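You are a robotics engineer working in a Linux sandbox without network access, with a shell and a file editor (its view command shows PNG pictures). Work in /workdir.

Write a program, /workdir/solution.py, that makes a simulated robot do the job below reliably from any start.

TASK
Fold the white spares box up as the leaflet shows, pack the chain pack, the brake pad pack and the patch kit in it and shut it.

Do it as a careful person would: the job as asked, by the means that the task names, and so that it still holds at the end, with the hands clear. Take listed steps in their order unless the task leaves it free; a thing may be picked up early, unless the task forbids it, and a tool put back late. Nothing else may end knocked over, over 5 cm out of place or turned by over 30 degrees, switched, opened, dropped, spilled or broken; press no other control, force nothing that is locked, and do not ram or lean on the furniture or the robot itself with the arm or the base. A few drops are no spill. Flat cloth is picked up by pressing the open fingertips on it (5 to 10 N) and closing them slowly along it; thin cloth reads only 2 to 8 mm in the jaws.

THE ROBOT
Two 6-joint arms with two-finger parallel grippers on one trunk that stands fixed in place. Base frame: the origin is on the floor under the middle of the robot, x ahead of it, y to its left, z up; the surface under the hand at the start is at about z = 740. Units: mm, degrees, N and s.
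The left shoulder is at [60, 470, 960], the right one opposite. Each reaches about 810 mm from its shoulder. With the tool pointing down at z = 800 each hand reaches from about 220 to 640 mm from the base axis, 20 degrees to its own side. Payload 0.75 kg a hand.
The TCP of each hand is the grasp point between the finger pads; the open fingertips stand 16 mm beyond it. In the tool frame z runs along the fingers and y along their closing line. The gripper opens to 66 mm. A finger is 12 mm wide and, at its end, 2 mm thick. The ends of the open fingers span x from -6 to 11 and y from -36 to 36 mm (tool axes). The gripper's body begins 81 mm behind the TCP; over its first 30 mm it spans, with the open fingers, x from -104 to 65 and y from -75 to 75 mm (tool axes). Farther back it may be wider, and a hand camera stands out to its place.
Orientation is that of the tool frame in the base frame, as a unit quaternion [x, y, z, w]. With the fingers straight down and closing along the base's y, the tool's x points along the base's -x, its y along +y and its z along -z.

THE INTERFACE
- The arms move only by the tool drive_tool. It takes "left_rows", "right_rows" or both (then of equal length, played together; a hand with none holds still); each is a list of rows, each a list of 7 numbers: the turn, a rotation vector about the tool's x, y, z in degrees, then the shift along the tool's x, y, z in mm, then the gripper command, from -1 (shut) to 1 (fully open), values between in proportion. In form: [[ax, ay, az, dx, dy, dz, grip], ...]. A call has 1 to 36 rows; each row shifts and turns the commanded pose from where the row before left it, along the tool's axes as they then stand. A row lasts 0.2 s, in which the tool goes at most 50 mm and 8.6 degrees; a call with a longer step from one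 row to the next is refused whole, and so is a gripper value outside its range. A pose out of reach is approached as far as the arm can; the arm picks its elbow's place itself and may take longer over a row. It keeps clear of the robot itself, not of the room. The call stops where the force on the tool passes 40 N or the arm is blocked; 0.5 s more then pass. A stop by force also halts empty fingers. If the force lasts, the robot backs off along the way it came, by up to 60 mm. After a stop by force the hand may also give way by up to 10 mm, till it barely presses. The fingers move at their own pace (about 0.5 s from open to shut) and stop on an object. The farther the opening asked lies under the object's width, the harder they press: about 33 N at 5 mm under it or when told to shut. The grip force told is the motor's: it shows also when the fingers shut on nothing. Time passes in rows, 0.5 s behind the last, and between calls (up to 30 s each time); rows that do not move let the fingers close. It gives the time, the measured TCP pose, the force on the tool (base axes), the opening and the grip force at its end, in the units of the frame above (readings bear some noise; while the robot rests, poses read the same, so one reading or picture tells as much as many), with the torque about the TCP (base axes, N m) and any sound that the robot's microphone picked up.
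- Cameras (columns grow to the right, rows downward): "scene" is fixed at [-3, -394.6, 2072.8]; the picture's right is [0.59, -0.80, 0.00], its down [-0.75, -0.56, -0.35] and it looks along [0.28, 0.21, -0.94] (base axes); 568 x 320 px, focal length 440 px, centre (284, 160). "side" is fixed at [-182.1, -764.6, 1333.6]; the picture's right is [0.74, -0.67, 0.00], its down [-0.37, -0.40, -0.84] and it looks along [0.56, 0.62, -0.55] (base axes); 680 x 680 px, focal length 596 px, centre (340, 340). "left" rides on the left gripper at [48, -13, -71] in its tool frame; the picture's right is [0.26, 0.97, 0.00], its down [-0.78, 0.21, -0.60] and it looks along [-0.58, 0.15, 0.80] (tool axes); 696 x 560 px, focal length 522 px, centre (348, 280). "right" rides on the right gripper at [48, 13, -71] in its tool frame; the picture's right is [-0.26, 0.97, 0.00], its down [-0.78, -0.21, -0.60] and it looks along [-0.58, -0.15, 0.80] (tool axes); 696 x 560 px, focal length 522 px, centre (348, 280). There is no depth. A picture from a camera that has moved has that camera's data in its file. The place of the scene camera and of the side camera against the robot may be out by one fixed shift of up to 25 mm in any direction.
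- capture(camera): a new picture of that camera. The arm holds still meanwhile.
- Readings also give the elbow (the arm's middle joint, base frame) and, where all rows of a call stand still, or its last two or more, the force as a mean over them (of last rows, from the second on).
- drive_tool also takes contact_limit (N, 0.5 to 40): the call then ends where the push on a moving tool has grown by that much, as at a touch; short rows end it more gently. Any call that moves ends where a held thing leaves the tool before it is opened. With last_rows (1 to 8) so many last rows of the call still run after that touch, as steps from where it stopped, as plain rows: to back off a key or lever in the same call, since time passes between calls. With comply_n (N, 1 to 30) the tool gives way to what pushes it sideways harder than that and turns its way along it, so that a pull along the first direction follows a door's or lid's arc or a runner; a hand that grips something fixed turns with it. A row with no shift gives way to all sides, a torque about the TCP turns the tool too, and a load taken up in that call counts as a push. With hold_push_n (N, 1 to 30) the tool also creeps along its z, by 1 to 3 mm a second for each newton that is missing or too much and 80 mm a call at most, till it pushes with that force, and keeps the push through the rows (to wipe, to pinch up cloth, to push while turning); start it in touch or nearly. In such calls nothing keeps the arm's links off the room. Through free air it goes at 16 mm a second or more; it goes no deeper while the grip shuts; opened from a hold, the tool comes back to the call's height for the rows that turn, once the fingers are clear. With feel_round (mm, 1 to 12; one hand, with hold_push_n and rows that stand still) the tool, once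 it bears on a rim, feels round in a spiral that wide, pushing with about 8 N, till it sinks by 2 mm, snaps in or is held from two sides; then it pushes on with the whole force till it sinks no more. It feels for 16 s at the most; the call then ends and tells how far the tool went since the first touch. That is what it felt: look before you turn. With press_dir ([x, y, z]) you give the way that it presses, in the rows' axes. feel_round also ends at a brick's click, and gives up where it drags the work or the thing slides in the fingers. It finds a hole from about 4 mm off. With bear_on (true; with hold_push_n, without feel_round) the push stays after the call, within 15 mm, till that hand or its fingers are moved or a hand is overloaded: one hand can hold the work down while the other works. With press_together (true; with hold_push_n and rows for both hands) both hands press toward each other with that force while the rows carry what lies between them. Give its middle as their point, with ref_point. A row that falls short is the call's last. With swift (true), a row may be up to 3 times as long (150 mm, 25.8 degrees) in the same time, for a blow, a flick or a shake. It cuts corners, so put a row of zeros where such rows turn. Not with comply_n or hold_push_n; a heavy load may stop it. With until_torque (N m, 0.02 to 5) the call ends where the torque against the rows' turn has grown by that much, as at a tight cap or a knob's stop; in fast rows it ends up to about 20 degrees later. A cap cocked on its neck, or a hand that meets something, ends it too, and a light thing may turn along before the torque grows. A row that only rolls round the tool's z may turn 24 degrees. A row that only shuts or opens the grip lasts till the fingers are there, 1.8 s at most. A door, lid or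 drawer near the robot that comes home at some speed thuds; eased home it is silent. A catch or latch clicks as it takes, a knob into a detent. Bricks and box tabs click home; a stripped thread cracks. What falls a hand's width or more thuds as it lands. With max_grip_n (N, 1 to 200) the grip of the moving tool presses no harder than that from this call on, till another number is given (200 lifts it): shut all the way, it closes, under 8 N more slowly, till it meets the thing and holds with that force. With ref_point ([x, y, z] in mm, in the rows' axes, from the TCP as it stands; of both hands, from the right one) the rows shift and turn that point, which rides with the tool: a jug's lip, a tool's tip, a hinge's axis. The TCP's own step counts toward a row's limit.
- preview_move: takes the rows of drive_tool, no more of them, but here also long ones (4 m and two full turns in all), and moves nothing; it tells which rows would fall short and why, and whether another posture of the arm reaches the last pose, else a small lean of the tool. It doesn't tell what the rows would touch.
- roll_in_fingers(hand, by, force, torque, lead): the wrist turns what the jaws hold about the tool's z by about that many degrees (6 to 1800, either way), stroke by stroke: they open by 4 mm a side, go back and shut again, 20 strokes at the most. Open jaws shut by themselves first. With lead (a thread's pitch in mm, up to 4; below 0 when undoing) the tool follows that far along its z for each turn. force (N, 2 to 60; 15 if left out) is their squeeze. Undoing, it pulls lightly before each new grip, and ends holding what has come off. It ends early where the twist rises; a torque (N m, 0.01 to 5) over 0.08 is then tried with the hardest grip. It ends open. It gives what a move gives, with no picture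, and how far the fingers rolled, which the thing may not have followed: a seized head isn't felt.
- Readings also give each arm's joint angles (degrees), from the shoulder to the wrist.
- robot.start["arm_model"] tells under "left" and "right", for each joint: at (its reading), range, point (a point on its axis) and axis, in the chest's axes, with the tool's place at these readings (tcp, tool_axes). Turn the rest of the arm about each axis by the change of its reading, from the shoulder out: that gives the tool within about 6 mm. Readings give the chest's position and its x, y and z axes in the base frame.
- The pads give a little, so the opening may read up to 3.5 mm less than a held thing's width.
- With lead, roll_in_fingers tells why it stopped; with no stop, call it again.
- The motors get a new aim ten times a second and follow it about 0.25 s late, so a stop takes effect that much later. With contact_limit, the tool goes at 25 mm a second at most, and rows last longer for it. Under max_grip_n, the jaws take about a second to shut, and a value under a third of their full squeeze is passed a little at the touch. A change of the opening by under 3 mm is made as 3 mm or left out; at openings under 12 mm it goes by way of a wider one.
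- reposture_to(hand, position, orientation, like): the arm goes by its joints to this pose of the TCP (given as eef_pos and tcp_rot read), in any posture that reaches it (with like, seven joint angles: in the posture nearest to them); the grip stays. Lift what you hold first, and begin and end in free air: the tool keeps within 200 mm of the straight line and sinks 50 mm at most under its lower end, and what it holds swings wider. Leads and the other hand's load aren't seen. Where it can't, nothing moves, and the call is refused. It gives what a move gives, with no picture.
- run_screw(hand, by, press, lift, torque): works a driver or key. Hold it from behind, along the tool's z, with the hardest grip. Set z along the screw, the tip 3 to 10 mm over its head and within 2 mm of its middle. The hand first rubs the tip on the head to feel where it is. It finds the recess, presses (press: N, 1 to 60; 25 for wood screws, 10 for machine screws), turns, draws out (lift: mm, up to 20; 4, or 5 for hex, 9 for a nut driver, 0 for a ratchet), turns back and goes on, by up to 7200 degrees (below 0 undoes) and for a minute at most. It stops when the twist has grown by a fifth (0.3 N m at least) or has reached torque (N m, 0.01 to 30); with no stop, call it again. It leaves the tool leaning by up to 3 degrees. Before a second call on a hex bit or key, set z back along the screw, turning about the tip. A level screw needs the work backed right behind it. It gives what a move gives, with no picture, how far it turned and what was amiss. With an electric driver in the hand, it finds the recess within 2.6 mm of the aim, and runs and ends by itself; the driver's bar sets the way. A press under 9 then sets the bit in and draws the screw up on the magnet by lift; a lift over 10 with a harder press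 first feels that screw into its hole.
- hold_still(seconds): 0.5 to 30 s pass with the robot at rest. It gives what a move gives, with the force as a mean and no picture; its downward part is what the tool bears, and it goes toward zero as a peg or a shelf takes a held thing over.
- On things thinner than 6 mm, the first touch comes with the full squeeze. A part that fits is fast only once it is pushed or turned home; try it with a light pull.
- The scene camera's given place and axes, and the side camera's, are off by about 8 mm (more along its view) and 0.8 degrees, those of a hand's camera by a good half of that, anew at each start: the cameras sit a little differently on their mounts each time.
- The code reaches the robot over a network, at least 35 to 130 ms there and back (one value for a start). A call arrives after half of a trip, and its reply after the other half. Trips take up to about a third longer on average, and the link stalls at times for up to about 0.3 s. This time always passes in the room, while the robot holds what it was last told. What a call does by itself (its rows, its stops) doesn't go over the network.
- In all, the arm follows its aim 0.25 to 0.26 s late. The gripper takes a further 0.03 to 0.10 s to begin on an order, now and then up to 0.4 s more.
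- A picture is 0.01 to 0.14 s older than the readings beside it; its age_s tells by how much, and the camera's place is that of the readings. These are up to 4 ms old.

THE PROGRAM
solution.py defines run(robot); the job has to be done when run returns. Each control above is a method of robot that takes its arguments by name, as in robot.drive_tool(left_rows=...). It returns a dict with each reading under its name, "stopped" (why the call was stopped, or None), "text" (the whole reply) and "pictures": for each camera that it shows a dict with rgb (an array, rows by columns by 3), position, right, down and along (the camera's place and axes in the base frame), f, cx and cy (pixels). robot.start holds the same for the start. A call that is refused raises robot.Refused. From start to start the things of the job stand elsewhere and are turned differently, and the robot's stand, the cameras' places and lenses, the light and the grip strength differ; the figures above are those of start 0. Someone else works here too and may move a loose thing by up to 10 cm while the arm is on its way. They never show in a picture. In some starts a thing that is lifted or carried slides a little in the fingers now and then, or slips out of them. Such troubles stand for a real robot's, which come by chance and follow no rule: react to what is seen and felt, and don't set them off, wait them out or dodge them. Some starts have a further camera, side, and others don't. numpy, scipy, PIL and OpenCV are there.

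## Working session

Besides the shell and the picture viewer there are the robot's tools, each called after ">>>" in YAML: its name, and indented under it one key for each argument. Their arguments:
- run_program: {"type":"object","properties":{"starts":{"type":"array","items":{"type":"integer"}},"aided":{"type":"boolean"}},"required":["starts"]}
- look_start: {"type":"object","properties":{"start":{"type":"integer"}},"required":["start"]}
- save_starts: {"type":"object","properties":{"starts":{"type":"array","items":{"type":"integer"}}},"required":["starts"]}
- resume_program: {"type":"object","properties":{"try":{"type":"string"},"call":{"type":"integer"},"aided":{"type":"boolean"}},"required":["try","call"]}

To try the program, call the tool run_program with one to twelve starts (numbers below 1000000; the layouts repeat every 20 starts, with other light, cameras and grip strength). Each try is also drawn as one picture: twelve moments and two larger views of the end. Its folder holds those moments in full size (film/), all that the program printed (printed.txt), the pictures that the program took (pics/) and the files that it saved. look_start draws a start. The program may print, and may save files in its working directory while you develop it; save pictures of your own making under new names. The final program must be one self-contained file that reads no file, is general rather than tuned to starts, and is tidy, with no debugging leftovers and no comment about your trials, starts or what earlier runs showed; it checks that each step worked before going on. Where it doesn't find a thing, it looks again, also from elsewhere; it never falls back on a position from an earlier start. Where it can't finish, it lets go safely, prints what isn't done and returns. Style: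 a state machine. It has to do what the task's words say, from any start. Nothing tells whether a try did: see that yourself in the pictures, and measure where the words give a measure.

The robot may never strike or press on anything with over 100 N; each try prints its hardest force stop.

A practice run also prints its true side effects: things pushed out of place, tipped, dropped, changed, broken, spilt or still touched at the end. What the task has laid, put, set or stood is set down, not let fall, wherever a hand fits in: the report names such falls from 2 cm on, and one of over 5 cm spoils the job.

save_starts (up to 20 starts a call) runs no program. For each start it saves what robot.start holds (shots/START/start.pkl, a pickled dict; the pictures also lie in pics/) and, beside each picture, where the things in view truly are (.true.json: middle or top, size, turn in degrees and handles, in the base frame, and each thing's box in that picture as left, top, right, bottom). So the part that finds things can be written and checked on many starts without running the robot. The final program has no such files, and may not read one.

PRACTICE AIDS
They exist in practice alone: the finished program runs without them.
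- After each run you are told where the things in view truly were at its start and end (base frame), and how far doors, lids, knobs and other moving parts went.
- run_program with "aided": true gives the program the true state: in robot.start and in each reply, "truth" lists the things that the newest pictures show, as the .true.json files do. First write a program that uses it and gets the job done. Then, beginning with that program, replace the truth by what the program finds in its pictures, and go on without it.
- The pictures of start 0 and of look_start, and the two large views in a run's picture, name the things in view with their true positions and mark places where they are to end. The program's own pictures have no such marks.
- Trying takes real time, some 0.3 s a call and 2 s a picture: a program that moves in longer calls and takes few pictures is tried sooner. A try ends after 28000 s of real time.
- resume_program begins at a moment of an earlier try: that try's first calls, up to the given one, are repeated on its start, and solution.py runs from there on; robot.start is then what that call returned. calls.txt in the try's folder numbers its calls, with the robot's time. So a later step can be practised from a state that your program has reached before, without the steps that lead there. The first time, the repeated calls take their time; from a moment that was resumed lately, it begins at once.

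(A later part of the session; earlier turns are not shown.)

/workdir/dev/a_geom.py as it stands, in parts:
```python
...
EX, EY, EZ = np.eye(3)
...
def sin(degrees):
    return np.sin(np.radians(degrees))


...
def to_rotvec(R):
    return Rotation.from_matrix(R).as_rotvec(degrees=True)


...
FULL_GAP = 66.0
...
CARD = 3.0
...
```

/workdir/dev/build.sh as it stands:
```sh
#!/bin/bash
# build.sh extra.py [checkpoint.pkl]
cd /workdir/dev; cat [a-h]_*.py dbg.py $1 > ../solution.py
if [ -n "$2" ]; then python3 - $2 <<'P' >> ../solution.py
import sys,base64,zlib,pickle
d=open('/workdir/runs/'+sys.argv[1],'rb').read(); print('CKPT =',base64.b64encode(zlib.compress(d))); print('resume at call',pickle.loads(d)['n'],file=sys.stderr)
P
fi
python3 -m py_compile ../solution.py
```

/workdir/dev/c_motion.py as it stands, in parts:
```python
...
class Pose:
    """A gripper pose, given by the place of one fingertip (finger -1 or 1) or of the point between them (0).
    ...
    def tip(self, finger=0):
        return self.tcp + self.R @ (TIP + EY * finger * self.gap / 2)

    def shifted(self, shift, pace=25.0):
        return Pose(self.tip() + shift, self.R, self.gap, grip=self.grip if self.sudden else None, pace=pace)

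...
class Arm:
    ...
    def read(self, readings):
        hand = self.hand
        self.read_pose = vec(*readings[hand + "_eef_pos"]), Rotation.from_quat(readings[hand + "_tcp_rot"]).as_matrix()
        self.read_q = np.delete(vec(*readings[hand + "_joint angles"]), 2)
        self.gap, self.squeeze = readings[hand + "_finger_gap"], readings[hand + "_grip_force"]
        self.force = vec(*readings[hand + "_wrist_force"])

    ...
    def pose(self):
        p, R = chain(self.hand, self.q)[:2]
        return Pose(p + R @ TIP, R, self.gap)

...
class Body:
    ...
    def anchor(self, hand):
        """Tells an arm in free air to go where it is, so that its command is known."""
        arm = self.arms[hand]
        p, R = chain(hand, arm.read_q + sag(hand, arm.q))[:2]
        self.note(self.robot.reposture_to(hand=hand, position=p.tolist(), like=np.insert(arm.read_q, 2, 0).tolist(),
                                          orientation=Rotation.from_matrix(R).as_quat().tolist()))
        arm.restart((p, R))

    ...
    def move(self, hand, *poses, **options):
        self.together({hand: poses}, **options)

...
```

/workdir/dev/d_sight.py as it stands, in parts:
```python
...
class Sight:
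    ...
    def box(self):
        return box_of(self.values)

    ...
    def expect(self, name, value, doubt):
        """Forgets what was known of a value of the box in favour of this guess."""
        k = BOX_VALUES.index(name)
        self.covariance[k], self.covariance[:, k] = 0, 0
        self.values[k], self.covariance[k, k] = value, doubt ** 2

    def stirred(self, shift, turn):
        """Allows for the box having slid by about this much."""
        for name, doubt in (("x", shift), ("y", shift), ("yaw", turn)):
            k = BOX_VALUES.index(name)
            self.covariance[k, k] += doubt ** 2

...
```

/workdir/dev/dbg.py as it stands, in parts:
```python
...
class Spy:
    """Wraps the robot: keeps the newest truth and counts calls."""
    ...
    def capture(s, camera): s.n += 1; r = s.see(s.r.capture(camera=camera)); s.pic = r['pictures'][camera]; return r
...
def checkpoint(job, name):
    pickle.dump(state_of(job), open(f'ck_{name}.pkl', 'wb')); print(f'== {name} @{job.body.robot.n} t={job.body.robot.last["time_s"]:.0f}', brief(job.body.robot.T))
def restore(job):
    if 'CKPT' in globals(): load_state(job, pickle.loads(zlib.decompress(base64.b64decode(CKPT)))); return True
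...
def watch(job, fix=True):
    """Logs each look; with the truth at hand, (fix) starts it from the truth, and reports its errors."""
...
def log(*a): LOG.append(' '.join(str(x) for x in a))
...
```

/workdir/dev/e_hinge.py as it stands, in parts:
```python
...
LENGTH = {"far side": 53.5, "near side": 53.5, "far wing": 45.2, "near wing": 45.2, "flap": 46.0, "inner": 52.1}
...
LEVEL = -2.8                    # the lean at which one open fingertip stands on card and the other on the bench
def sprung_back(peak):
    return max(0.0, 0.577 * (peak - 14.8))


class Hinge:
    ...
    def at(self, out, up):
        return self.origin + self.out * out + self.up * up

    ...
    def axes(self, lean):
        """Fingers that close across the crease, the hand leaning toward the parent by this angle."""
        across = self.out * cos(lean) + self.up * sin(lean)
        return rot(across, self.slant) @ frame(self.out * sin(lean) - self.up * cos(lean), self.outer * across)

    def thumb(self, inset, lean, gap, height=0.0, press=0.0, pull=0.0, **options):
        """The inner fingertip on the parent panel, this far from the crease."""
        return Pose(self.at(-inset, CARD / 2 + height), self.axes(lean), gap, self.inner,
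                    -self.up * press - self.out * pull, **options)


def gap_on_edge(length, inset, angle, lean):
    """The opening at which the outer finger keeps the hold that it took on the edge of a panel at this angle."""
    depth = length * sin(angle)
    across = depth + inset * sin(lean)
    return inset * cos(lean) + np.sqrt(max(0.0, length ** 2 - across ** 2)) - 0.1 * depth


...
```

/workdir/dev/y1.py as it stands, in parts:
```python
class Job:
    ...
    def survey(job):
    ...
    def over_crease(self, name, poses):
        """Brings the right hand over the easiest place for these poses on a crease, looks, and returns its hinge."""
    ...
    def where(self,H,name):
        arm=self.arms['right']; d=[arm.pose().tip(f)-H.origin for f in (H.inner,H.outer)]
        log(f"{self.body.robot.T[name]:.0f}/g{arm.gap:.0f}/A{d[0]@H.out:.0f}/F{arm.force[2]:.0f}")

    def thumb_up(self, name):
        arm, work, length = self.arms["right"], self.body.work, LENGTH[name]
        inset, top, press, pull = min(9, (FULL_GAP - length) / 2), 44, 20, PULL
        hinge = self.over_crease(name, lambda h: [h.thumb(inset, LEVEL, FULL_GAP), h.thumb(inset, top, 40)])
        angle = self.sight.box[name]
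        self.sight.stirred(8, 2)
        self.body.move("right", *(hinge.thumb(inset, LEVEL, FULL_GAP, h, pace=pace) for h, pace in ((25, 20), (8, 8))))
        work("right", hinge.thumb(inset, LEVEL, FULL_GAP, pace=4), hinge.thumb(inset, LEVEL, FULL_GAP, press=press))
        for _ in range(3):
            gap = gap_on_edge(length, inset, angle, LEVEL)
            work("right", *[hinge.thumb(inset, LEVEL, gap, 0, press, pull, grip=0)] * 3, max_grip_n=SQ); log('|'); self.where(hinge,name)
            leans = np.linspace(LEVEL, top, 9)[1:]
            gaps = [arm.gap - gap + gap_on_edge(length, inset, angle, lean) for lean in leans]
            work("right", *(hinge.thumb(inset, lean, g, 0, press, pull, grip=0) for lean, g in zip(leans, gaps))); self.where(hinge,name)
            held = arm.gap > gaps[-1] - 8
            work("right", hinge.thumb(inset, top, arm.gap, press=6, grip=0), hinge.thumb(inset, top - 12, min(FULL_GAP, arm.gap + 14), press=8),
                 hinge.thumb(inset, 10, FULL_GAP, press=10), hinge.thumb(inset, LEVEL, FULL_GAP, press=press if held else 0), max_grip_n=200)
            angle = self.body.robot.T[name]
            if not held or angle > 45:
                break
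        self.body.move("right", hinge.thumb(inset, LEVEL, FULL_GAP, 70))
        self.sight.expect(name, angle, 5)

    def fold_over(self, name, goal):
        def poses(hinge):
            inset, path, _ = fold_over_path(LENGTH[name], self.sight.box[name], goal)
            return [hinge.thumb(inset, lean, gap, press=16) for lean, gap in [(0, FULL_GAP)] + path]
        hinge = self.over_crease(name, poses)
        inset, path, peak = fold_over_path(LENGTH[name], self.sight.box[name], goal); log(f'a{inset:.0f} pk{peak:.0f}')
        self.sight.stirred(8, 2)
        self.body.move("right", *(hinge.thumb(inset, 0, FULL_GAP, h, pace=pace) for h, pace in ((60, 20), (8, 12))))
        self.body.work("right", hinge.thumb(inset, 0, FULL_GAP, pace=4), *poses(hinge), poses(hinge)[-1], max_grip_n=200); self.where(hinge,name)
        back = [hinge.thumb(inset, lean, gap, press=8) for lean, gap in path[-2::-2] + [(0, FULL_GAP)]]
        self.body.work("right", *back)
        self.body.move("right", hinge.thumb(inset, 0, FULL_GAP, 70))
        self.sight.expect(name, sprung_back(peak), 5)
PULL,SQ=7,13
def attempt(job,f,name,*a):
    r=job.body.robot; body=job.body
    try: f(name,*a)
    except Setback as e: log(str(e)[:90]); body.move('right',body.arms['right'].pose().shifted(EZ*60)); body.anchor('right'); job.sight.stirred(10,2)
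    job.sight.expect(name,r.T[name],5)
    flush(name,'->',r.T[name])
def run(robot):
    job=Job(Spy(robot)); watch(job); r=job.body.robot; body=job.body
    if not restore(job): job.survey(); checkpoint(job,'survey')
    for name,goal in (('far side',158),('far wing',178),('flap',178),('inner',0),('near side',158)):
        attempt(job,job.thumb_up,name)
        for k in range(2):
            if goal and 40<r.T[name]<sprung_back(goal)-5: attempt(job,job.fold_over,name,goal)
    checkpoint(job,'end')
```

>>> run_program:
  starts: [3]
  aided: true

```text
start 3: the program ran to its end; ended at 160 s after 78 calls; force stops 1, the hardest at 43 N; side effects: none; picture: runs/027_start3/film.png
truly, at the start (base frame, mm): white spares box middle [412.0, -222.0, 741.0], turned 174.0 degrees; chain pack middle [454.0, 134.0, 759.0], turned -82.0 degrees; white spares box inside top [411.0, -224.0, 743.0], turned 174.0 degrees; brake pad pack middle [366.0, 124.0, 758.0], turned -86.0 degrees; patch kit middle [282.0, 115.0, 758.0], turned -89.0 degrees; spares board middle [366.0, 124.0, 744.0], turned -84.0 degrees; white spares box inner wall middle [430.0, -55.0, 741.0], turned to -0.0 degrees (shut 90.0, open 0.0); white spares box wall top middle [426.0, -85.0, 741.0], turned to -0.0 degrees (shut 90.0, open 0.0); white spares box right front ear middle [301.0, -102.0, 741.0], turned to -0.0 degrees (shut 90.0, open 0.0); white spares box front wall middle [423.0, -114.0, 741.0], turned to -0.0 degrees (shut 90.0, open 0.0); white spares box right side middle [289.0, -209.0, 741.0], turned to 0.0 degrees (shut 90.0, open 0.0); white spares box back wall middle [400.0, -330.0, 741.0], turned to -0.0 degrees (shut 90.0, open 0.0); white spares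 box right back ear middle [278.0, -316.0, 741.0], turned to 0.0 degrees (shut 90.0, open 0.0); white spares box left side middle [534.0, -235.0, 741.0], turned to 0.0 degrees (shut 90.0, open 0.0); white spares box left front ear middle [545.0, -128.0, 741.0], turned to -0.0 degrees (shut 90.0, open 0.0); white spares box left back ear middle [522.0, -342.0, 741.0], turned to 0.0 degrees (shut 90.0, open 0.0)
truly, at the end (base frame, mm): white spares box middle [405.0, -222.0, 742.0], turned 171.0 degrees; chain pack middle [454.0, 134.0, 759.0], turned -82.0 degrees; white spares box inside top [405.0, -223.0, 743.0], turned 171.0 degrees; brake pad pack middle [366.0, 124.0, 758.0], turned -86.0 degrees; patch kit middle [282.0, 115.0, 758.0], turned -89.0 degrees; white spares box right side middle [283.0, -203.0, 744.0], turned to 6.4 degrees (shut 90.0, open 0.0); white spares box right front ear middle [300.0, -97.0, 744.0], turned to 0.1 degrees (shut 90.0, open 0.0); white spares box right back ear middle [267.0, -309.0, 745.0], turned to 1.1 degrees (shut 90.0, open 0.0); white spares box front wall middle [422.0, -115.0, 742.0], turned to 0.1 degrees (shut 90.0, open 0.0); white spares box back wall middle [388.0, -329.0, 741.0], turned to -0.0 degrees (shut 90.0, open 0.0); white spares box wall top middle [426.0, -85.0, 742.0], turned to 0.8 degrees (shut 90.0, open 0.0); white spares box inner wall middle [430.0, -63.0, 759.0], turned to 40.3 degrees (shut 90.0, open 0.0); white spares box right lid wing middle [261.0, -416.0, 742.0], turned to 0.1 degrees (shut 90.0, open 0.0); spares board middle [366.0, 124.0, 744.0], turned -84.0 degrees; white spares box lid middle [372.0, -430.0, 741.0], turned to -0.0 degrees (shut 90.0, open 0.0); white spares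 box left side middle [526.0, -241.0, 745.0], turned to 7.8 degrees (shut 90.0, open 0.0)
truly, parts that move: white spares box inner wall turns from 90 (shut) to 0 (open) degrees: -0 at the start, -0 to 81.2 on the way, 40.3 at the end; white spares box wall top turns from 90 (shut) to 0 (open) degrees: -0 at the start, -2.3 to 5 on the way, 0.8 at the end; white spares box right front ear turns from 90 (shut) to 0 (open) degrees: -0 at the start, -0.1 to 0.2 on the way, 0.1 at the end; white spares box front wall turns from 90 (shut) to 0 (open) degrees: -0 at the start, -0.8 to 0.1 on the way, 0.1 at the end; white spares box right side turns from 90 (shut) to 0 (open) degrees: 0 at the start, 0 to 6.4 on the way, 6.4 at the end; white spares box back wall turns from 90 (shut) to 0 (open) degrees: -0 at the start, -0.1 to 0.1 on the way, -0 at the end; white spares box right back ear turns from 90 (shut) to 0 (open) degrees: 0 at the start, 0 to 1.2 on the way, 1.1 at the end; white spares box left side turns from 90 (shut) to 0 (open) degrees: 0 at the start, 0 to 7.8 on the way, 7.8 at the end
== survey @13 t=22 x=412 y=-222 yaw=-6
far side -> 7.3 [76 0 -1 0 ] | 0/g51/A-3/F15 6/g0/A-7/F18
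far wing -> 8.1 [145 17 -1 -10 ] | 0/g50/A-9/F14 8/g0/A-10/F14
flap -> 58.9 [52 0 -1 0 ] | 0/g48/A-4/F22 47/g43/A-9/F28 | 17/g41/A-8/F14 64/g39/A-14/F35 | 29/g39/A-12/F12 79/g33/A-13/F33
flap -> 76.9 [43 0 -1 0 ] a42 pk156 151/g23/A-40/F8
flap -> 90.7 [64 0 -1 0 ] a51 pk178 172/g27/A-51/F12
inner -> 40.8 [73 0 1 0 ] | 0/g56/A-5/F12 41/g48/A-7/F20 | 13/g48/A-4/F14 57/g47/A-12/F34 | 24/g44/A-7/F16 70/g41/A-12/F31 stopped in row 2 (right hand): the force on the tool passed its limit at 43 N (the reading
near side -> 6.4 [40 0 1 0 ] | -0/g58/A-4/F22 6/g22/A-5/F7
== end @78 t=160 x=405 y=-222 yaw=-9 inner=40 NS=6 FS=8 FW=8 flap=91
```

```bash
cd /workdir/dev; python3 - <<'E'
s=open('y1.py').read()
a=s.index("def run(robot)")
open('y0.py','w').write(s[:a])
open('y2.py','w').write(s[:a]+'''
def run(robot):
    job=self=Job(Spy(robot)); watch(job); r=job.body.robot; body=job.body; restore(job)
    for name in ('near side','far side'):
        arm, work, length = self.arms["right"], self.body.work, LENGTH[name]
        inset, top, press, pull = min(9, (FULL_GAP - length) / 2), 44, 20, PULL
        hinge = self.over_crease(name, lambda h: [h.thumb(inset, LEVEL, FULL_GAP), h.thumb(inset, top, 40)])
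        def rep():
            r.capture(camera='right'); d=[arm.pose().tip(f)-hinge.origin for f in (hinge.inner,hinge.outer)]
            e=to_rotvec(arm.pose().R@arm.aim.R.T)
            print(r.n,f"{r.T[name]:.0f} g{arm.gap:.1f} N{arm.squeeze:.0f} A{d[0]@hinge.out:.1f},{d[0][2]+1.5:.1f},{d[0]@hinge.axis:.1f} B{d[1]@hinge.out:.1f},{d[1][2]+1.5:.1f}",arm.force,e,f"x{r.T['x']:.1f} t{r.T['tilt']}")
        self.body.move("right", *(hinge.thumb(inset, LEVEL, FULL_GAP, h, pace=pace) for h, pace in ((25, 20), (8, 8))))
        work("right", hinge.thumb(inset, LEVEL, FULL_GAP, pace=4), hinge.thumb(inset, LEVEL, FULL_GAP, press=press)); rep()
        gap = gap_on_edge(length, inset, 0, LEVEL)
        work("right", *[hinge.thumb(inset, LEVEL, gap, 0, press, pull, grip=0)] * 3, max_grip_n=SQ); rep()
        for lean in (3,9,15,21,27):
            work("right", hinge.thumb(inset, lean, arm.gap, 0, press, pull, grip=0)); rep()
        self.body.move("right", hinge.thumb(inset, 10, FULL_GAP, 70)); job.sight.stirred(8,2)
''')
E
./build.sh y2.py 027_start3/ck_survey.pkl
```

```text
resume at call 13
```

>>> resume_program:
  try: "027_start3"
  call: 13
  aided: true

```text
start 3: the program ran to its end; ended at 54 s after 36 calls; force stops 0; side effects: none; picture: runs/028_start3/film.png
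truly, at the start (base frame, mm): white spares box middle [412.0, -222.0, 741.0], turned 174.0 degrees; chain pack middle [454.0, 134.0, 759.0], turned -82.0 degrees; white spares box inside top [411.0, -224.0, 743.0], turned 174.0 degrees; brake pad pack middle [366.0, 124.0, 758.0], turned -86.0 degrees; patch kit middle [282.0, 115.0, 758.0], turned -89.0 degrees; spares board middle [366.0, 124.0, 744.0], turned -84.0 degrees; white spares box inner wall middle [430.0, -55.0, 741.0], turned to -0.0 degrees (shut 90.0, open 0.0); white spares box wall top middle [426.0, -85.0, 741.0], turned to -0.0 degrees (shut 90.0, open 0.0); white spares box right front ear middle [301.0, -102.0, 741.0], turned to -0.0 degrees (shut 90.0, open 0.0); white spares box front wall middle [423.0, -114.0, 741.0], turned to -0.0 degrees (shut 90.0, open 0.0); white spares box right side middle [289.0, -209.0, 741.0], turned to 0.0 degrees (shut 90.0, open 0.0); white spares box back wall middle [400.0, -330.0, 741.0], turned to -0.0 degrees (shut 90.0, open 0.0); white spares box right back ear middle [278.0, -316.0, 741.0], turned to 0.0 degrees (shut 90.0, open 0.0); white spares box left side middle [534.0, -235.0, 741.0], turned to 0.0 degrees (shut 90.0, open 0.0); white spares box left front ear middle [545.0, -128.0, 741.0], turned to -0.0 degrees (shut 90.0, open 0.0); white spares box left back ear middle [522.0, -342.0, 741.0], turned to 0.0 degrees (shut 90.0, open 0.0)
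truly, at the end (base frame, mm): white spares box middle [405.0, -226.0, 742.0], turned 175.0 degrees; chain pack middle [454.0, 134.0, 759.0], turned -82.0 degrees; white spares box inside top [405.0, -227.0, 743.0], turned 175.0 degrees; brake pad pack middle [366.0, 124.0, 758.0], turned -86.0 degrees; patch kit middle [282.0, 115.0, 758.0], turned -89.0 degrees; white spares box left side middle [527.0, -237.0, 745.0], turned to 7.7 degrees (shut 90.0, open 0.0); box leaflet middle [688.0, -275.0, 873.0], turned -93.0 degrees; white spares box left front ear middle [537.0, -130.0, 745.0], turned to 0.0 degrees (shut 90.0, open 0.0); white spares box left back ear middle [517.0, -344.0, 745.0], turned to 0.0 degrees (shut 90.0, open 0.0); white spares box front wall middle [415.0, -118.0, 742.0], turned to 0.1 degrees (shut 90.0, open 0.0); white spares box back wall middle [395.0, -333.0, 741.0], turned to -0.0 degrees (shut 90.0, open 0.0); white spares box wall top middle [418.0, -88.0, 742.0], turned to -0.0 degrees (shut 90.0, open 0.0); white spares box inner wall middle [420.0, -59.0, 742.0], turned to -0.0 degrees (shut 90.0, open 0.0); white spares box left lid wing middle [497.0, -450.0, 742.0], turned to 0.1 degrees (shut 90.0, open 0.0); spares board middle [366.0, 124.0, 744.0], turned -84.0 degrees; white spares box lid middle [385.0, -436.0, 741.0], turned to 0.0 degrees (shut 90.0, open 0.0)
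truly, parts that move: white spares box inner wall turns from 90 (shut) to 0 (open) degrees: -0 at the start, -0 to -0 on the way, -0 at the end; white spares box wall top turns from 90 (shut) to 0 (open) degrees: -0 at the start, -0 to -0 on the way, -0 at the end; white spares box right front ear turns from 90 (shut) to 0 (open) degrees: -0 at the start, -0 to -0 on the way, 0 at the end; white spares box front wall turns from 90 (shut) to 0 (open) degrees: -0 at the start, -0 to 0.1 on the way, 0.1 at the end; white spares box right side turns from 90 (shut) to 0 (open) degrees: 0 at the start, 0 to 19.2 on the way, 4.1 at the end; white spares box back wall turns from 90 (shut) to 0 (open) degrees: -0 at the start, -0 to -0 on the way, -0 at the end; white spares box right back ear turns from 90 (shut) to 0 (open) degrees: 0 at the start, 0 to 0 on the way, 0 at the end; white spares box left side turns from 90 (shut) to 0 (open) degrees: 0 at the start, 0 to 28.6 on the way, 7.7 at the end
18 0 g65.7 N0 A-5.0,3.3,2.5 B60.7,0.5 [-0.1 -0.4 23.1] [ 0.4  0.3 -0.2] x411.7 t0
20 0 g57.8 N12 A-3.4,3.1,2.3 B54.4,0.6 [-9.9 -2.  22.9] [0.1 0.3 0.2] x410.2 t0
22 6 g57.4 N11 A-3.9,2.8,1.9 B53.5,5.3 [-10.8  -3.7  23.7] [-0.1 -0.4  0.6] x411.1 t0
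24 13 g57.0 N12 A-3.9,2.7,2.0 B52.4,11.6 [-10.3  -3.3  23.7] [-0.2  0.   0.7] x412.0 t0
26 19 g56.6 N12 A-4.7,3.1,1.9 B50.1,17.4 [-12.6  -4.8  26.6] [ 0.1 -0.4  0.6] x412.1 t0
28 4 g31.9 N0 A-4.9,3.6,2.2 B25.2,14.2 [-2.   2.3 10.1] [ 0.7 -1.6  0.2] x414.1 t0
30 4 g0.0 N5 A-0.5,3.7,-0.4 B-0.5,3.7 [-3.4  0.6  8.5] [ 0.3 -1.5  0.1] x411.0 t0
36 0 g66.1 N0 A-5.6,3.2,-0.1 B60.5,0.5 [ 1.   0.1 21.5] [ 0.  -0.5  0.4] x429.6 t0
38 0 g52.8 N7 A-4.3,3.4,0.4 B48.5,0.7 [ 8.6  1.2 12.6] [ 0.   0.1 -0.3] x424.5 t0
40 5 g50.2 N12 A-10.2,3.0,0.2 B40.0,4.7 [10.   0.9 16. ] [ 0.4  0.9 -0.4] x417.0 t0
42 10 g50.2 N12 A-11.0,3.6,-0.0 B38.7,10.5 [ 8.   0.8 17.2] [ 0.   1.1 -0.8] x416.0 t0
44 17 g50.2 N12 A-11.2,3.6,0.1 B37.5,15.8 [ 9.6  1.4 18. ] [ 0.2  0.9 -0.8] x416.0 t0
46 23 g50.2 N12 A-11.4,4.1,-0.4 B35.7,21.4 [ 9.6  2.6 16.4] [ 0.3  0.8 -0.8] x416.0 t0
48 29 g49.8 N11 A-11.2,4.6,-0.8 B33.5,26.7 [ 7.4  2.  18.5] [ 0.4  0.7 -0.6] x416.0 t0
```

```bash
cd /workdir/runs/028_start3; ls pics | grep png | tr '\n' ' '; python3 - <<'E'
from PIL import Image
import glob
fs=sorted(glob.glob('pics/*_right.png'))
fs=[f for f in fs if not f.startswith('pics/000')]
print(fs)
sel=fs[-15:-9]+fs[-6:-5]+fs[-1:]
ims=[Image.open(f).crop((100,40,640,300)) for f in sel]
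W,H=ims[0].size
o=Image.new('RGB',(W*2,H*4))
for i,m in enumerate(ims): o.paste(m,(W*(i%2),H*(i//2)))
o.save('/workdir/tmp/a.png')
E
```

```text
017_right.png 020_right.png 023_right.png 026_right.png 028_right.png 030_right.png 032_right.png 034_right.png 037_right.png 040_right.png 044_right.png 046_right.png 048_right.png 051_right.png 053_right.png 055_right.png 057_right.png ['pics/017_right.png', 'pics/020_right.png', 'pics/023_right.png', 'pics/026_right.png', 'pics/028_right.png', 'pics/030_right.png', 'pics/032_right.png', 'pics/034_right.png', 'pics/037_right.png', 'pics/040_right.png', 'pics/044_right.png', 'pics/046_right.png', 'pics/048_right.png', 'pics/051_right.png', 'pics/053_right.png', 'pics/055_right.png', 'pics/057_right.png']
```

View /workdir/tmp/a.png

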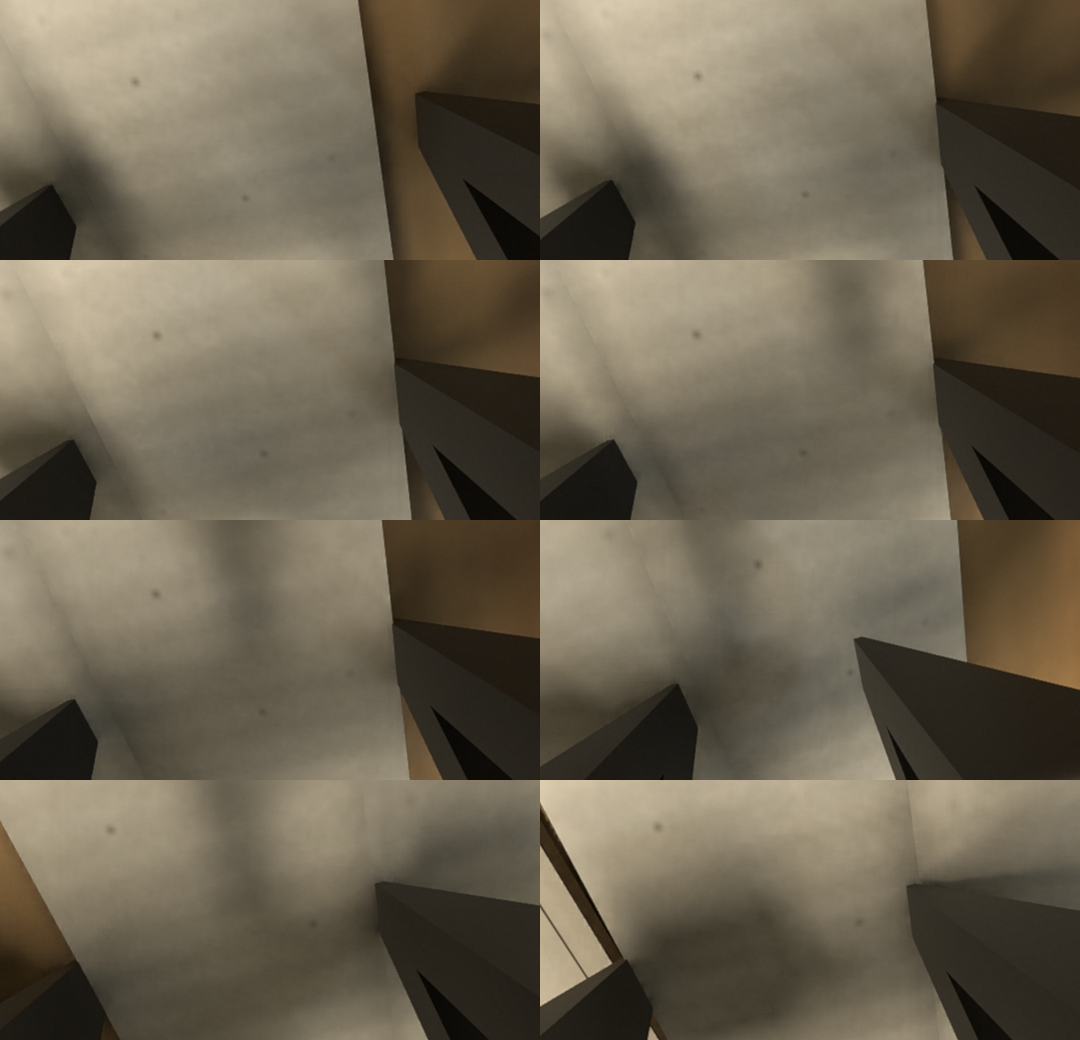

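```bash
cd /workdir/dev; python3 - <<'E'
s=open('y0.py').read()
a=s.index("    def thumb_up"); b=s.index("    def fold_over")
s=s[:a]+'''    def thumb_up(self, name):
        arm, work, length = self.arms["right"], self.body.work, LENGTH[name]
        inset, top, press, pull = min(10, FULL_GAP - length - 5), 44, 22, 6
        hinge = self.over_crease(name, lambda h: [h.thumb(inset, LEVEL, FULL_GAP), h.thumb(inset, top, 40)])
        angle, level = self.sight.box[name], LEVEL
        self.sight.stirred(8, 2)
        self.body.move("right", *(hinge.thumb(inset, level, FULL_GAP, h, pace=pace) for h, pace in ((25, 20), (8, 8))))
        work("right", hinge.thumb(inset, level, FULL_GAP, pace=4), hinge.thumb(inset, level, FULL_GAP, press=press))
        for _ in range(6):
            gap = gap_on_edge(length, inset, angle, level)
            work("right", *[hinge.thumb(inset, level, gap, 0, press, pull, grip=gap - 12)] * 4, max_grip_n=7); log('|'); self.where(hinge,name)
            slid = gap - arm.gap
            if slid > inset + 2:
                work("right", *[hinge.thumb(inset, level, FULL_GAP, press=5)] * 2)
                break
            leans = np.linspace(level, top, 9)[1:]
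            gaps = [gap_on_edge(length, inset, angle, lean) - slid for lean in leans]
            work("right", *(hinge.thumb(inset, lean, g, 0, press - lean / 7, pull, grip=g - 9) for lean, g in zip(leans, gaps)), max_grip_n=SQ); self.where(hinge,name)
            if arm.squeeze > 5:
                angle = max(angle, sprung_back(top + angle))
            else:
                angle, level = angle + 2, level - 0.3
            log(f'N{arm.squeeze:.0f} e{angle:.0f}')
            work("right", *[hinge.thumb(inset, top, arm.gap, press=7, grip=arm.gap)] * 2, hinge.thumb(inset, top - 10, min(FULL_GAP, arm.gap + 12), press=8),
                 hinge.thumb(inset, 14, FULL_GAP, press=10), hinge.thumb(inset, level, FULL_GAP, press=press if angle < 38 else 0))
            if angle >= 38:
                break
        self.body.move("right", hinge.thumb(inset, LEVEL, FULL_GAP, 70))
        self.sight.expect(name, angle, 5)

'''+s[b:]
open('y0.py','w').write(s)
open('y1.py','w').write(s+'''
def run(robot):
    job=Job(Spy(robot)); watch(job); r=job.body.robot; body=job.body
    if not restore(job): job.survey(); checkpoint(job,'survey')
    for name,goal in (('far side',158),('far wing',178),('flap',0),('inner',0),('near side',158),('near wing',178)):
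        for k in range(2):
            if r.T[name]<35: attempt(job,job.thumb_up,name)
        for k in range(3):
            if goal and 35<r.T[name]<sprung_back(goal)-5: attempt(job,job.fold_over,name,goal)
    checkpoint(job,'end')
''')
E
./build.sh y1.py 027_start3/ck_survey.pkl
```

```text
resume at call 13
```

>>> resume_program:
  try: "027_start3"
  call: 13
  aided: true

```text
start 3: the program crashed; ended at 398 s after 180 calls; force stops 1, the hardest at 48 N; side effects: none; picture: runs/029_start3/film.png
truly, at the start (base frame, mm): white spares box middle [412.0, -222.0, 741.0], turned 174.0 degrees; chain pack middle [454.0, 134.0, 759.0], turned -82.0 degrees; white spares box inside top [411.0, -224.0, 743.0], turned 174.0 degrees; brake pad pack middle [366.0, 124.0, 758.0], turned -86.0 degrees; patch kit middle [282.0, 115.0, 758.0], turned -89.0 degrees; spares board middle [366.0, 124.0, 744.0], turned -84.0 degrees; white spares box inner wall middle [430.0, -55.0, 741.0], turned to -0.0 degrees (shut 90.0, open 0.0); white spares box wall top middle [426.0, -85.0, 741.0], turned to -0.0 degrees (shut 90.0, open 0.0); white spares box right front ear middle [301.0, -102.0, 741.0], turned to -0.0 degrees (shut 90.0, open 0.0); white spares box front wall middle [423.0, -114.0, 741.0], turned to -0.0 degrees (shut 90.0, open 0.0); white spares box right side middle [289.0, -209.0, 741.0], turned to 0.0 degrees (shut 90.0, open 0.0); white spares box back wall middle [400.0, -330.0, 741.0], turned to -0.0 degrees (shut 90.0, open 0.0); white spares box right back ear middle [278.0, -316.0, 741.0], turned to 0.0 degrees (shut 90.0, open 0.0); white spares box left side middle [534.0, -235.0, 741.0], turned to 0.0 degrees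 (shut 90.0, open 0.0); white spares box left front ear middle [545.0, -128.0, 741.0], turned to -0.0 degrees (shut 90.0, open 0.0); white spares box left back ear middle [522.0, -342.0, 741.0], turned to 0.0 degrees (shut 90.0, open 0.0)
truly, at the end (base frame, mm): white spares box middle [339.0, -205.0, 742.0], turned 167.0 degrees; chain pack middle [454.0, 134.0, 759.0], turned -82.0 degrees; white spares box inside top [339.0, -206.0, 743.0], turned 167.0 degrees; brake pad pack middle [366.0, 124.0, 758.0], turned -86.0 degrees; patch kit middle [282.0, 115.0, 758.0], turned -89.0 degrees; white spares box inner wall middle [373.0, -54.0, 765.0], turned to 53.6 degrees (shut 90.0, open 0.0); spares board middle [366.0, 124.0, 744.0], turned -84.0 degrees; white spares box wall top middle [370.0, -70.0, 742.0], turned to 6.3 degrees (shut 90.0, open 0.0); white spares box left front ear middle [467.0, -124.0, 766.0], turned to -0.0 degrees (shut 90.0, open 0.0); white spares box front wall middle [363.0, -99.0, 742.0], turned to -0.0 degrees (shut 90.0, open 0.0); white spares box right front ear middle [243.0, -73.0, 742.0], turned to 0.0 degrees (shut 90.0, open 0.0); white spares box left side middle [443.0, -228.0, 766.0], turned to 66.7 degrees (shut 90.0, open 0.0); white spares box right side middle [219.0, -178.0, 742.0], turned to 0.0 degrees (shut 90.0, open 0.0); white spares box left back ear middle [420.0, -333.0, 766.0], turned to 0.0 degrees (shut 90.0, open 0.0); white spares box back wall middle [315.0, -310.0, 741.0], turned to 0.0 degrees (shut 90.0, open 0.0); white spares box right back ear middle [195.0, -283.0, 742.0], turned to 0.2 degrees (shut 90.0, open 0.0)
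truly, parts that move: white spares box inner wall turns from 90 (shut) to 0 (open) degrees: -0 at the start, -0.1 to 100.5 on the way, 53.6 at the end; white spares box wall top turns from 90 (shut) to 0 (open) degrees: -0 at the start, -0 to 17.3 on the way, 6.3 at the end; white spares box right front ear turns from 90 (shut) to 0 (open) degrees: -0 at the start, -0 to -0 on the way, 0 at the end; white spares box front wall turns from 90 (shut) to 0 (open) degrees: -0 at the start, -1.8 to 0.1 on the way, -0 at the end; white spares box right side turns from 90 (shut) to 0 (open) degrees: 0 at the start, 0 to 0 on the way, 0 at the end; white spares box back wall turns from 90 (shut) to 0 (open) degrees: -0 at the start, -0.1 to 0.2 on the way, 0 at the end; white spares box right back ear turns from 90 (shut) to 0 (open) degrees: 0 at the start, 0 to 0.2 on the way, 0.2 at the end; white spares box left side turns from 90 (shut) to 0 (open) degrees: 0 at the start, 0 to 125.2 on the way, 66.7 at the end
/g63/A-7/F30 20/g45/A-12/F18 N0 e25 | 20/g62/A-7/F28 16/g44/A-13/F14 N0 e27 stopped in row 12 (right hand): the force on the tool passed its limit at 48 N (the readin
inner -> 30.9 [88 0 1 0 ] | -0/g59/A-9/F16 30/g52/A-9/F13 N11 e17 | 9/g56/A-8/F19 47/g48/A-9/F13 N8 e27 | 18/g54/A-8/F18 55/g46/A-9/F20 N11 e32 | 23/g56/A-11/F17 60/g45/A-11/F22 N13 e35 | 25/g56/A-14/F18 58/g46/A-11/F20 N13 e37 | 26/g54/A-14/F17 66/g42/A-12/F22 N12 e38
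inner -> 53.6 [91 0 1 0 ] | 39/g41/A-9/F24 100/g22/A-8/F22 N0 e33 | 53/g45/A-11/F21 97/g26/A-9/F24 N0 e35 | 54/g52/A-15/F18 86/g35/A-13/F30 N0 e37 | 54/g52/A-14/F19 88/g33/A-12/F31 N0 e39
near side -> 0.0 the near side is out of reach
near side -> 0.0 the near side is out of reach
near wing -> 0.3 the near wing is out of reach
Traceback (most recent call last):
  File "solution.py", line 1047, in attempt
    try: f(name,*a)
         ~^^^^^^^^^
  File "solution.py", line 1004, in thumb_up
    hinge = self.over_crease(name, lambda h: [h.thumb(inset, LEVEL, FULL_GAP), h.thumb(inset, top, 40)])
  File "solution.py", line 991, in over_crease
    raise Setback(f"the {name} is out of reach")
<run_path>.Setback: the near wing is out of reach

During handling of the above exception, another exception occurred:

Traceback (most recent call last):
  File "solution.py", line 1057, in run
    if r.T[name]<35: attempt(job,job.thumb_up,name)
                     ~~~~~~~^^^^^^^^^^^^^^^^^^^^^^^
  File "solution.py", line 1048, in attempt
    except Setback as e: log(str(e)[:90]); body.move('right',body.arms['right'].pose().shifted(EZ*60)); body.anchor('right'); job.sight.stirred(10,2)
                                           ~~~~~~~~~^^^^^^^^^^^^^^^^^^^^^^^^^^^^^^^^^^^^^^^^^^^^^^^^^^
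  File "solution.py", line 699, in move
    self.together({hand: poses}, **options)
    ~~~~~~~~~~~~~^^^^^^^^^^^^^^^^^^^^^^^^^^
  File "solution.py", line 696, in together
    self.play(steps, aims, touching, options)
    ~~~~~~~~~^^^^^^^^^^^^^^^^^^^^^^^^^^^^^^^^
  File "solution.py", line 675, in play
    plans = {hand: self.arms[hand].rows(steps[hand]) for hand in steps}
                   ~~~~~~~~~~~~~~~~~~~~^^^^^^^^^^^^^
  File "solution.py", line 629, in rows
    raise Setback("a pose is out of reach")
<run_path>.Setback: a pose is out of reach
```

```bash
cd /workdir/runs/029_start3; head -n 9 printed.txt | cut -c1-420
```

```text
far side -> 36.7 [76 0 -1 0 ] | 0/g59/A-5/F13 4/g47/A-11/F23 N0 e2 | 4/g54/A-5/F16 50/g50/A-12/F24 N10 e18 | 17/g55/A-7/F14 59/g48/A-12/F26 N12 e27 | 21/g49/A-8/F15 70/g43/A-13/F25 N11 e33 | 35/g54/A-9/F13 74/g41/A-11/F23 N12 e36 | 30/g57/A-11/F12 70/g43/A-12/F21 N12 e37
far side -> 62.0 [82 0 -1 0 ] a22 pk138 117/g14/A-19/F20
far side -> 67.3 [58 0 -1 0 ] a41 pk148 125/g26/A-39/F11
far side -> 67.3 [71 0 -1 0 ] a46 pk158 112/g25/A-44/F18
far wing -> 4.7 [148 17 -1 -10 ] | 0/g52/A-8/F16 6/g39/A-12/F26 N0 e2 | 6/g54/A-7/F16 6/g40/A-10/F24 N0 e4 | 6/g53/A-7/F13 6/g40/A-11/F28 N0 e6 | 6/g61/A-9/F10 4/g45/A-11/F18 N0 e8 | 2/g50/A-4/F16 1/g35/A-8/F18 N0 e10 | 2/g56/A-3/F15 0/g42/A-11/F23 N0 e12
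far wing -> 33.0 [153 17 -1 -10 ] | 5/g52/A-8/F19 51/g41/A-7/F21 N13 e20 | 20/g56/A-11/F13 20/g39/A-12/F24 N0 e22 | 20/g51/A-10/F17 63/g40/A-10/F27 N10 e29 | 28/g58/A-12/F13 48/g42/A-12/F30 N8 e34 | 22/g48/A-11/F20 67/g38/A-10/F26 N12 e36 | 30/g44/A-11/F26 79/g33/A-10/F31 N12 e38
flap -> 0.0 [58 0 -1 0 ] | 0/g64/A-8/F10 0/g52/A-12/F22 N0 e2 | 0/g62/A-6/F18 0/g50/A-12/F19 N0 e4 | 0/g64/A-7/F29 0/g52/A-12/F18 N0 e6 | 0/g60/A-5/F27 0/g48/A-12/F20 N0 e8 | 0/g61/A-4/F30 0/g49/A-13/F19 N0 e10 | 0/g58/A-1/F29 0/g45/A-11/F17 N0 e12
flap -> 15.6 [58 0 -1 0 ] | 0/g52/A-10/F9 51/g45/A-11/F26 N9 e17 | 21/g63/A-10/F12 21/g46/A-14/F17 N0 e19 | 21/g62/A-8/F14 21/g45/A-13/F19 N0 e21 | 21/g62/A-7/F18 21/g44/A-13/F17 N0 e23 | 20/g63/A-7/F30 20/g45/A-12/F18 N0 e25 | 20/g62/A-7/F28 16/g44/A-13/F14 N0 e27 stopped in row 12 (right hand): the force on the tool passed its limit at 48 N (the readin
inner -> 30.9 [88 0 1 0 ] | -0/g59/A-9/F16 30/g52/A-9/F13 N11 e17 | 9/g56/A-8/F19 47/g48/A-9/F13 N8 e27 | 18/g54/A-8/F18 55/g46/A-9/F20 N11 e32 | 23/g56/A-11/F17 60/g45/A-11/F22 N13 e35 | 25/g56/A-14/F18 58/g46/A-11/F20 N13 e37 | 26/g54/A-14/F17 66/g42/A-12/F22 N12 e38
```

```bash
cd /workdir/dev; python3 - <<'E'
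s=open('y0.py').read()
a=s.index("    def thumb_up"); b=s.index("    def fold_over")
s=s[:a]+'''    def thumb_up(self, name):
        arm, work, length = self.arms["right"], self.body.work, LENGTH[name]
        top, press, pull = 44, 22, 5
        hinge = self.over_crease(name, lambda h: [h.thumb(5, -6, FULL_GAP, 4), h.thumb(10, top, 40)])
        angle = self.sight.box[name]
        self.sight.stirred(8, 2)
        self.body.move("right", hinge.thumb(5, -6, FULL_GAP, 30 + length * sin(angle)))
        for _ in range(5):
            gap = FULL_GAP - 6
            inset = min(gap - gap_on_edge(length, 0, angle, 0), 9 + angle / 3)
            gap = gap_on_edge(length, inset, angle, LEVEL)
            def beside(out, opening, height=0.0, push=0.0, lean=-6.0, **options):
                return Pose(hinge.at(out - inset, height - CARD / 2), hinge.axes(lean), opening, hinge.outer, -EZ * push, **options)
            self.body.move("right", beside(FULL_GAP + 3, FULL_GAP, 18), beside(FULL_GAP + 3, FULL_GAP, 6, pace=8))
            sweep = [beside(FULL_GAP + 3, FULL_GAP, pace=4), beside(FULL_GAP + 3, FULL_GAP, push=7), beside(gap - 3, gap, push=7, pace=3)]
            hinge.origin = hinge.at(-5, 0)
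            down = [hinge.thumb(inset, SEAT, gap, 0, press, pull), hinge.thumb(inset, SEAT, gap, 0, press, pull, grip=gap - 8)]
            leans = np.linspace(SEAT, top, 9)[1:]
            gaps = [gap_on_edge(length, inset, angle, lean) for lean in leans]
            work("right", *sweep, *down, max_grip_n=SQ);  log('|',f'g?{gap:.0f}'); self.where(hinge,name); log(f'N{arm.squeeze:.0f}')
            work("right", *(hinge.thumb(inset, lean, g, 0, press - lean / 7, pull, grip=g - 9) for lean, g in zip(leans, gaps))); self.where(hinge,name)
            if arm.squeeze > 5 or (angle > 25 and arm.gap < gaps[-1] - 4):
                angle = max(angle, sprung_back(top + np.degrees(np.arcsin(min(1, inset * sin(top) / length + sin(angle))))))
            else:
                angle += 2
            log(f'N{arm.squeeze:.0f} e{angle:.0f}')
            work("right", hinge.thumb(inset, top, arm.gap, press=5, grip=arm.gap),
                 *(hinge.thumb(inset, top - 10 * t, arm.gap + (FULL_GAP - arm.gap) * t, press=4) for t in (0.25, 0.5, 0.75, 1, 1)),
                 hinge.thumb(inset, top - 15, FULL_GAP, 15), hinge.thumb(inset, 0, FULL_GAP, 30), max_grip_n=200)
            log(f'>{self.body.robot.T[name]:.0f}')
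            if angle >= 40:
                break
        self.body.move("right", hinge.thumb(inset, 0, FULL_GAP, 70))
        self.sight.expect(name, angle, 5)

'''+s[b:]
s=s.replace("PULL,SQ=7,13","SEAT,SQ=-3.2,13")
s=s.replace("body.move('right',body.arms['right'].pose().shifted(EZ*60)); body.anchor('right');","p=body.arms['right'].pose(); body.move('right',p.shifted(EZ*max(1,830-p.tip()[2]))); body.anchor('right');")
open('y0.py','w').write(s)
open('y1.py','w').write(s+'''
def run(robot):
    job=Job(Spy(robot)); watch(job); r=job.body.robot; body=job.body
    if not restore(job): job.survey(); checkpoint(job,'survey')
    for name,goal in (('near side',0),('far side',0),('far wing',178),('flap',0),('inner',0),('near wing',178)):
        for k in range(1):
            if r.T[name]<35: attempt(job,job.thumb_up,name)
        for k in range(3):
            if goal and 35<r.T[name]<sprung_back(goal)-5: attempt(job,job.fold_over,name,goal)
    checkpoint(job,'end')
''')
E
./build.sh y1.py 027_start3/ck_survey.pkl
```

```text
resume at call 13
```

>>> resume_program:
  try: "027_start3"
  call: 13
  aided: true

```text
start 3: the program crashed; ended at 84 s after 29 calls; force stops 0; side effects: none; picture: runs/030_start3/film.png
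truly, at the start (base frame, mm): white spares box middle [412.0, -222.0, 741.0], turned 174.0 degrees; chain pack middle [454.0, 134.0, 759.0], turned -82.0 degrees; white spares box inside top [411.0, -224.0, 743.0], turned 174.0 degrees; brake pad pack middle [366.0, 124.0, 758.0], turned -86.0 degrees; patch kit middle [282.0, 115.0, 758.0], turned -89.0 degrees; spares board middle [366.0, 124.0, 744.0], turned -84.0 degrees; white spares box inner wall middle [430.0, -55.0, 741.0], turned to -0.0 degrees (shut 90.0, open 0.0); white spares box wall top middle [426.0, -85.0, 741.0], turned to -0.0 degrees (shut 90.0, open 0.0); white spares box right front ear middle [301.0, -102.0, 741.0], turned to -0.0 degrees (shut 90.0, open 0.0); white spares box front wall middle [423.0, -114.0, 741.0], turned to -0.0 degrees (shut 90.0, open 0.0); white spares box right side middle [289.0, -209.0, 741.0], turned to 0.0 degrees (shut 90.0, open 0.0); white spares box back wall middle [400.0, -330.0, 741.0], turned to -0.0 degrees (shut 90.0, open 0.0); white spares box right back ear middle [278.0, -316.0, 741.0], turned to 0.0 degrees (shut 90.0, open 0.0); white spares box left side middle [534.0, -235.0, 741.0], turned to 0.0 degrees (shut 90.0, open 0.0); white spares box left front ear middle [545.0, -128.0, 741.0], turned to -0.0 degrees (shut 90.0, open 0.0); white spares box left back ear middle [522.0, -342.0, 741.0], turned to 0.0 degrees (shut 90.0, open 0.0)
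truly, at the end (base frame, mm): white spares box middle [470.0, -224.0, 742.0], turned 172.0 degrees; chain pack middle [454.0, 134.0, 759.0], turned -82.0 degrees; white spares box inside top [470.0, -226.0, 743.0], turned 172.0 degrees; brake pad pack middle [366.0, 124.0, 758.0], turned -86.0 degrees; patch kit middle [282.0, 115.0, 758.0], turned -89.0 degrees; white spares box left side middle [592.0, -241.0, 742.0], turned to 0.0 degrees (shut 90.0, open 0.0); box leaflet middle [710.0, -278.0, 873.0], turned -98.0 degrees; white spares box left front ear middle [607.0, -135.0, 742.0], turned to 0.7 degrees (shut 90.0, open 0.0); white spares box left back ear middle [577.0, -348.0, 742.0], turned to 0.0 degrees (shut 90.0, open 0.0); white spares box front wall middle [486.0, -117.0, 742.0], turned to 0.0 degrees (shut 90.0, open 0.0); white spares box back wall middle [455.0, -331.0, 742.0], turned to -0.0 degrees (shut 90.0, open 0.0); white spares box wall top middle [490.0, -87.0, 742.0], turned to 0.0 degrees (shut 90.0, open 0.0); white spares box inner wall middle [494.0, -58.0, 742.0], turned to 0.0 degrees (shut 90.0, open 0.0); white spares box left lid wing middle [551.0, -452.0, 742.0], turned to 0.0 degrees (shut 90.0, open 0.0); spares board middle [366.0, 124.0, 744.0], turned -84.0 degrees; white spares box lid middle [440.0, -433.0, 741.0], turned to 0.0 degrees (shut 90.0, open 0.0)
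truly, parts that move: white spares box inner wall turns from 90 (shut) to 0 (open) degrees: -0 at the start, -0 to -0 on the way, 0 at the end; white spares box wall top turns from 90 (shut) to 0 (open) degrees: -0 at the start, -0 to -0 on the way, 0 at the end; white spares box right front ear turns from 90 (shut) to 0 (open) degrees: -0 at the start, -0 to 0.2 on the way, 0.2 at the end; white spares box front wall turns from 90 (shut) to 0 (open) degrees: -0 at the start, -0 to -0 on the way, 0 at the end; white spares box right side turns from 90 (shut) to 0 (open) degrees: 0 at the start, 0 to 0 on the way, -0 at the end; white spares box back wall turns from 90 (shut) to 0 (open) degrees: -0 at the start, -0 to -0 on the way, -0 at the end; white spares box right back ear turns from 90 (shut) to 0 (open) degrees: 0 at the start, 0 to 0.3 on the way, 0.3 at the end; white spares box left side turns from 90 (shut) to 0 (open) degrees: 0 at the start, 0 to 0 on the way, 0 at the end
near side -> -0.0 [43 0 1 0 ] | g?60 0/g50/A7/F29 N0 0/g50/A-5/F17 N0 e2 >0 | g?60 -0/g50/A4/F24 N0 -0/g49/A-3/F20 N0 e4 >0 | g?60 -0/g51/A5/F26 N0 -0/g50/A-4/F17 N0 e6 >0 | g?60 -0/g51/A4/F25 N0 -0/g50/A-4/F19 N0 e8 >-0 | g?60 -0/g51/A4/F27 N0 -0/g49/A-3/F20 N0 e10 >-0
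far side -> 0.0 [80 0 -1 0 ] a pose is out of reach
Traceback (most recent call last):
  File "solution.py", line 1052, in attempt
    try: f(name,*a)
         ~^^^^^^^^^
  File "solution.py", line 1004, in thumb_up
    hinge = self.over_crease(name, lambda h: [h.thumb(5, -6, FULL_GAP, 4), h.thumb(10, top, 40)])
  File "solution.py", line 993, in over_crease
    self.body.travel("right", poses(Hinge(self.sight.box, name, *way))[0].shifted(100 * EZ), BENCH + 110)
    ~~~~~~~~~~~~~~~~^^^^^^^^^^^^^^^^^^^^^^^^^^^^^^^^^^^^^^^^^^^^^^^^^^^^^^^^^^^^^^^^^^^^^^^^^^^^^^^^^^^^^
  File "solution.py", line 711, in travel
    raise Setback("a pose is out of reach")
<run_path>.Setback: a pose is out of reach

During handling of the above exception, another exception occurred:

Traceback (most recent call last):
  File "solution.py", line 1062, in run
    if r.T[name]<35: attempt(job,job.thumb_up,name)
                     ~~~~~~~^^^^^^^^^^^^^^^^^^^^^^^
  File "solution.py", line 1053, in attempt
    except Setback as e: log(str(e)[:90]); p=body.arms['right'].pose(); body.move('right',p.shifted(EZ*max(1,830-p.tip()[2]))); body.anchor('right'); job.sight.stirred(10,2)
                                                                        ~~~~~~~~~^^^^^^^^^^^^^^^^^^^^^^^^^^^^^^^^^^^^^^^^^^^^^
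  File "solution.py", line 699, in move
    self.together({hand: poses}, **options)
    ~~~~~~~~~~~~~^^^^^^^^^^^^^^^^^^^^^^^^^^
  File "solution.py", line 696, in together
    self.play(steps, aims, touching, options)
    ~~~~~~~~~^^^^^^^^^^^^^^^^^^^^^^^^^^^^^^^^
  File "solution.py", line 675, in play
    plans = {hand: self.arms[hand].rows(steps[hand]) for hand in steps}
                   ~~~~~~~~~~~~~~~~~~~~^^^^^^^^^^^^^
  File "solution.py", line 629, in rows
    raise Setback("a pose is out of reach")
<run_path>.Setback: a pose is out of reach
```

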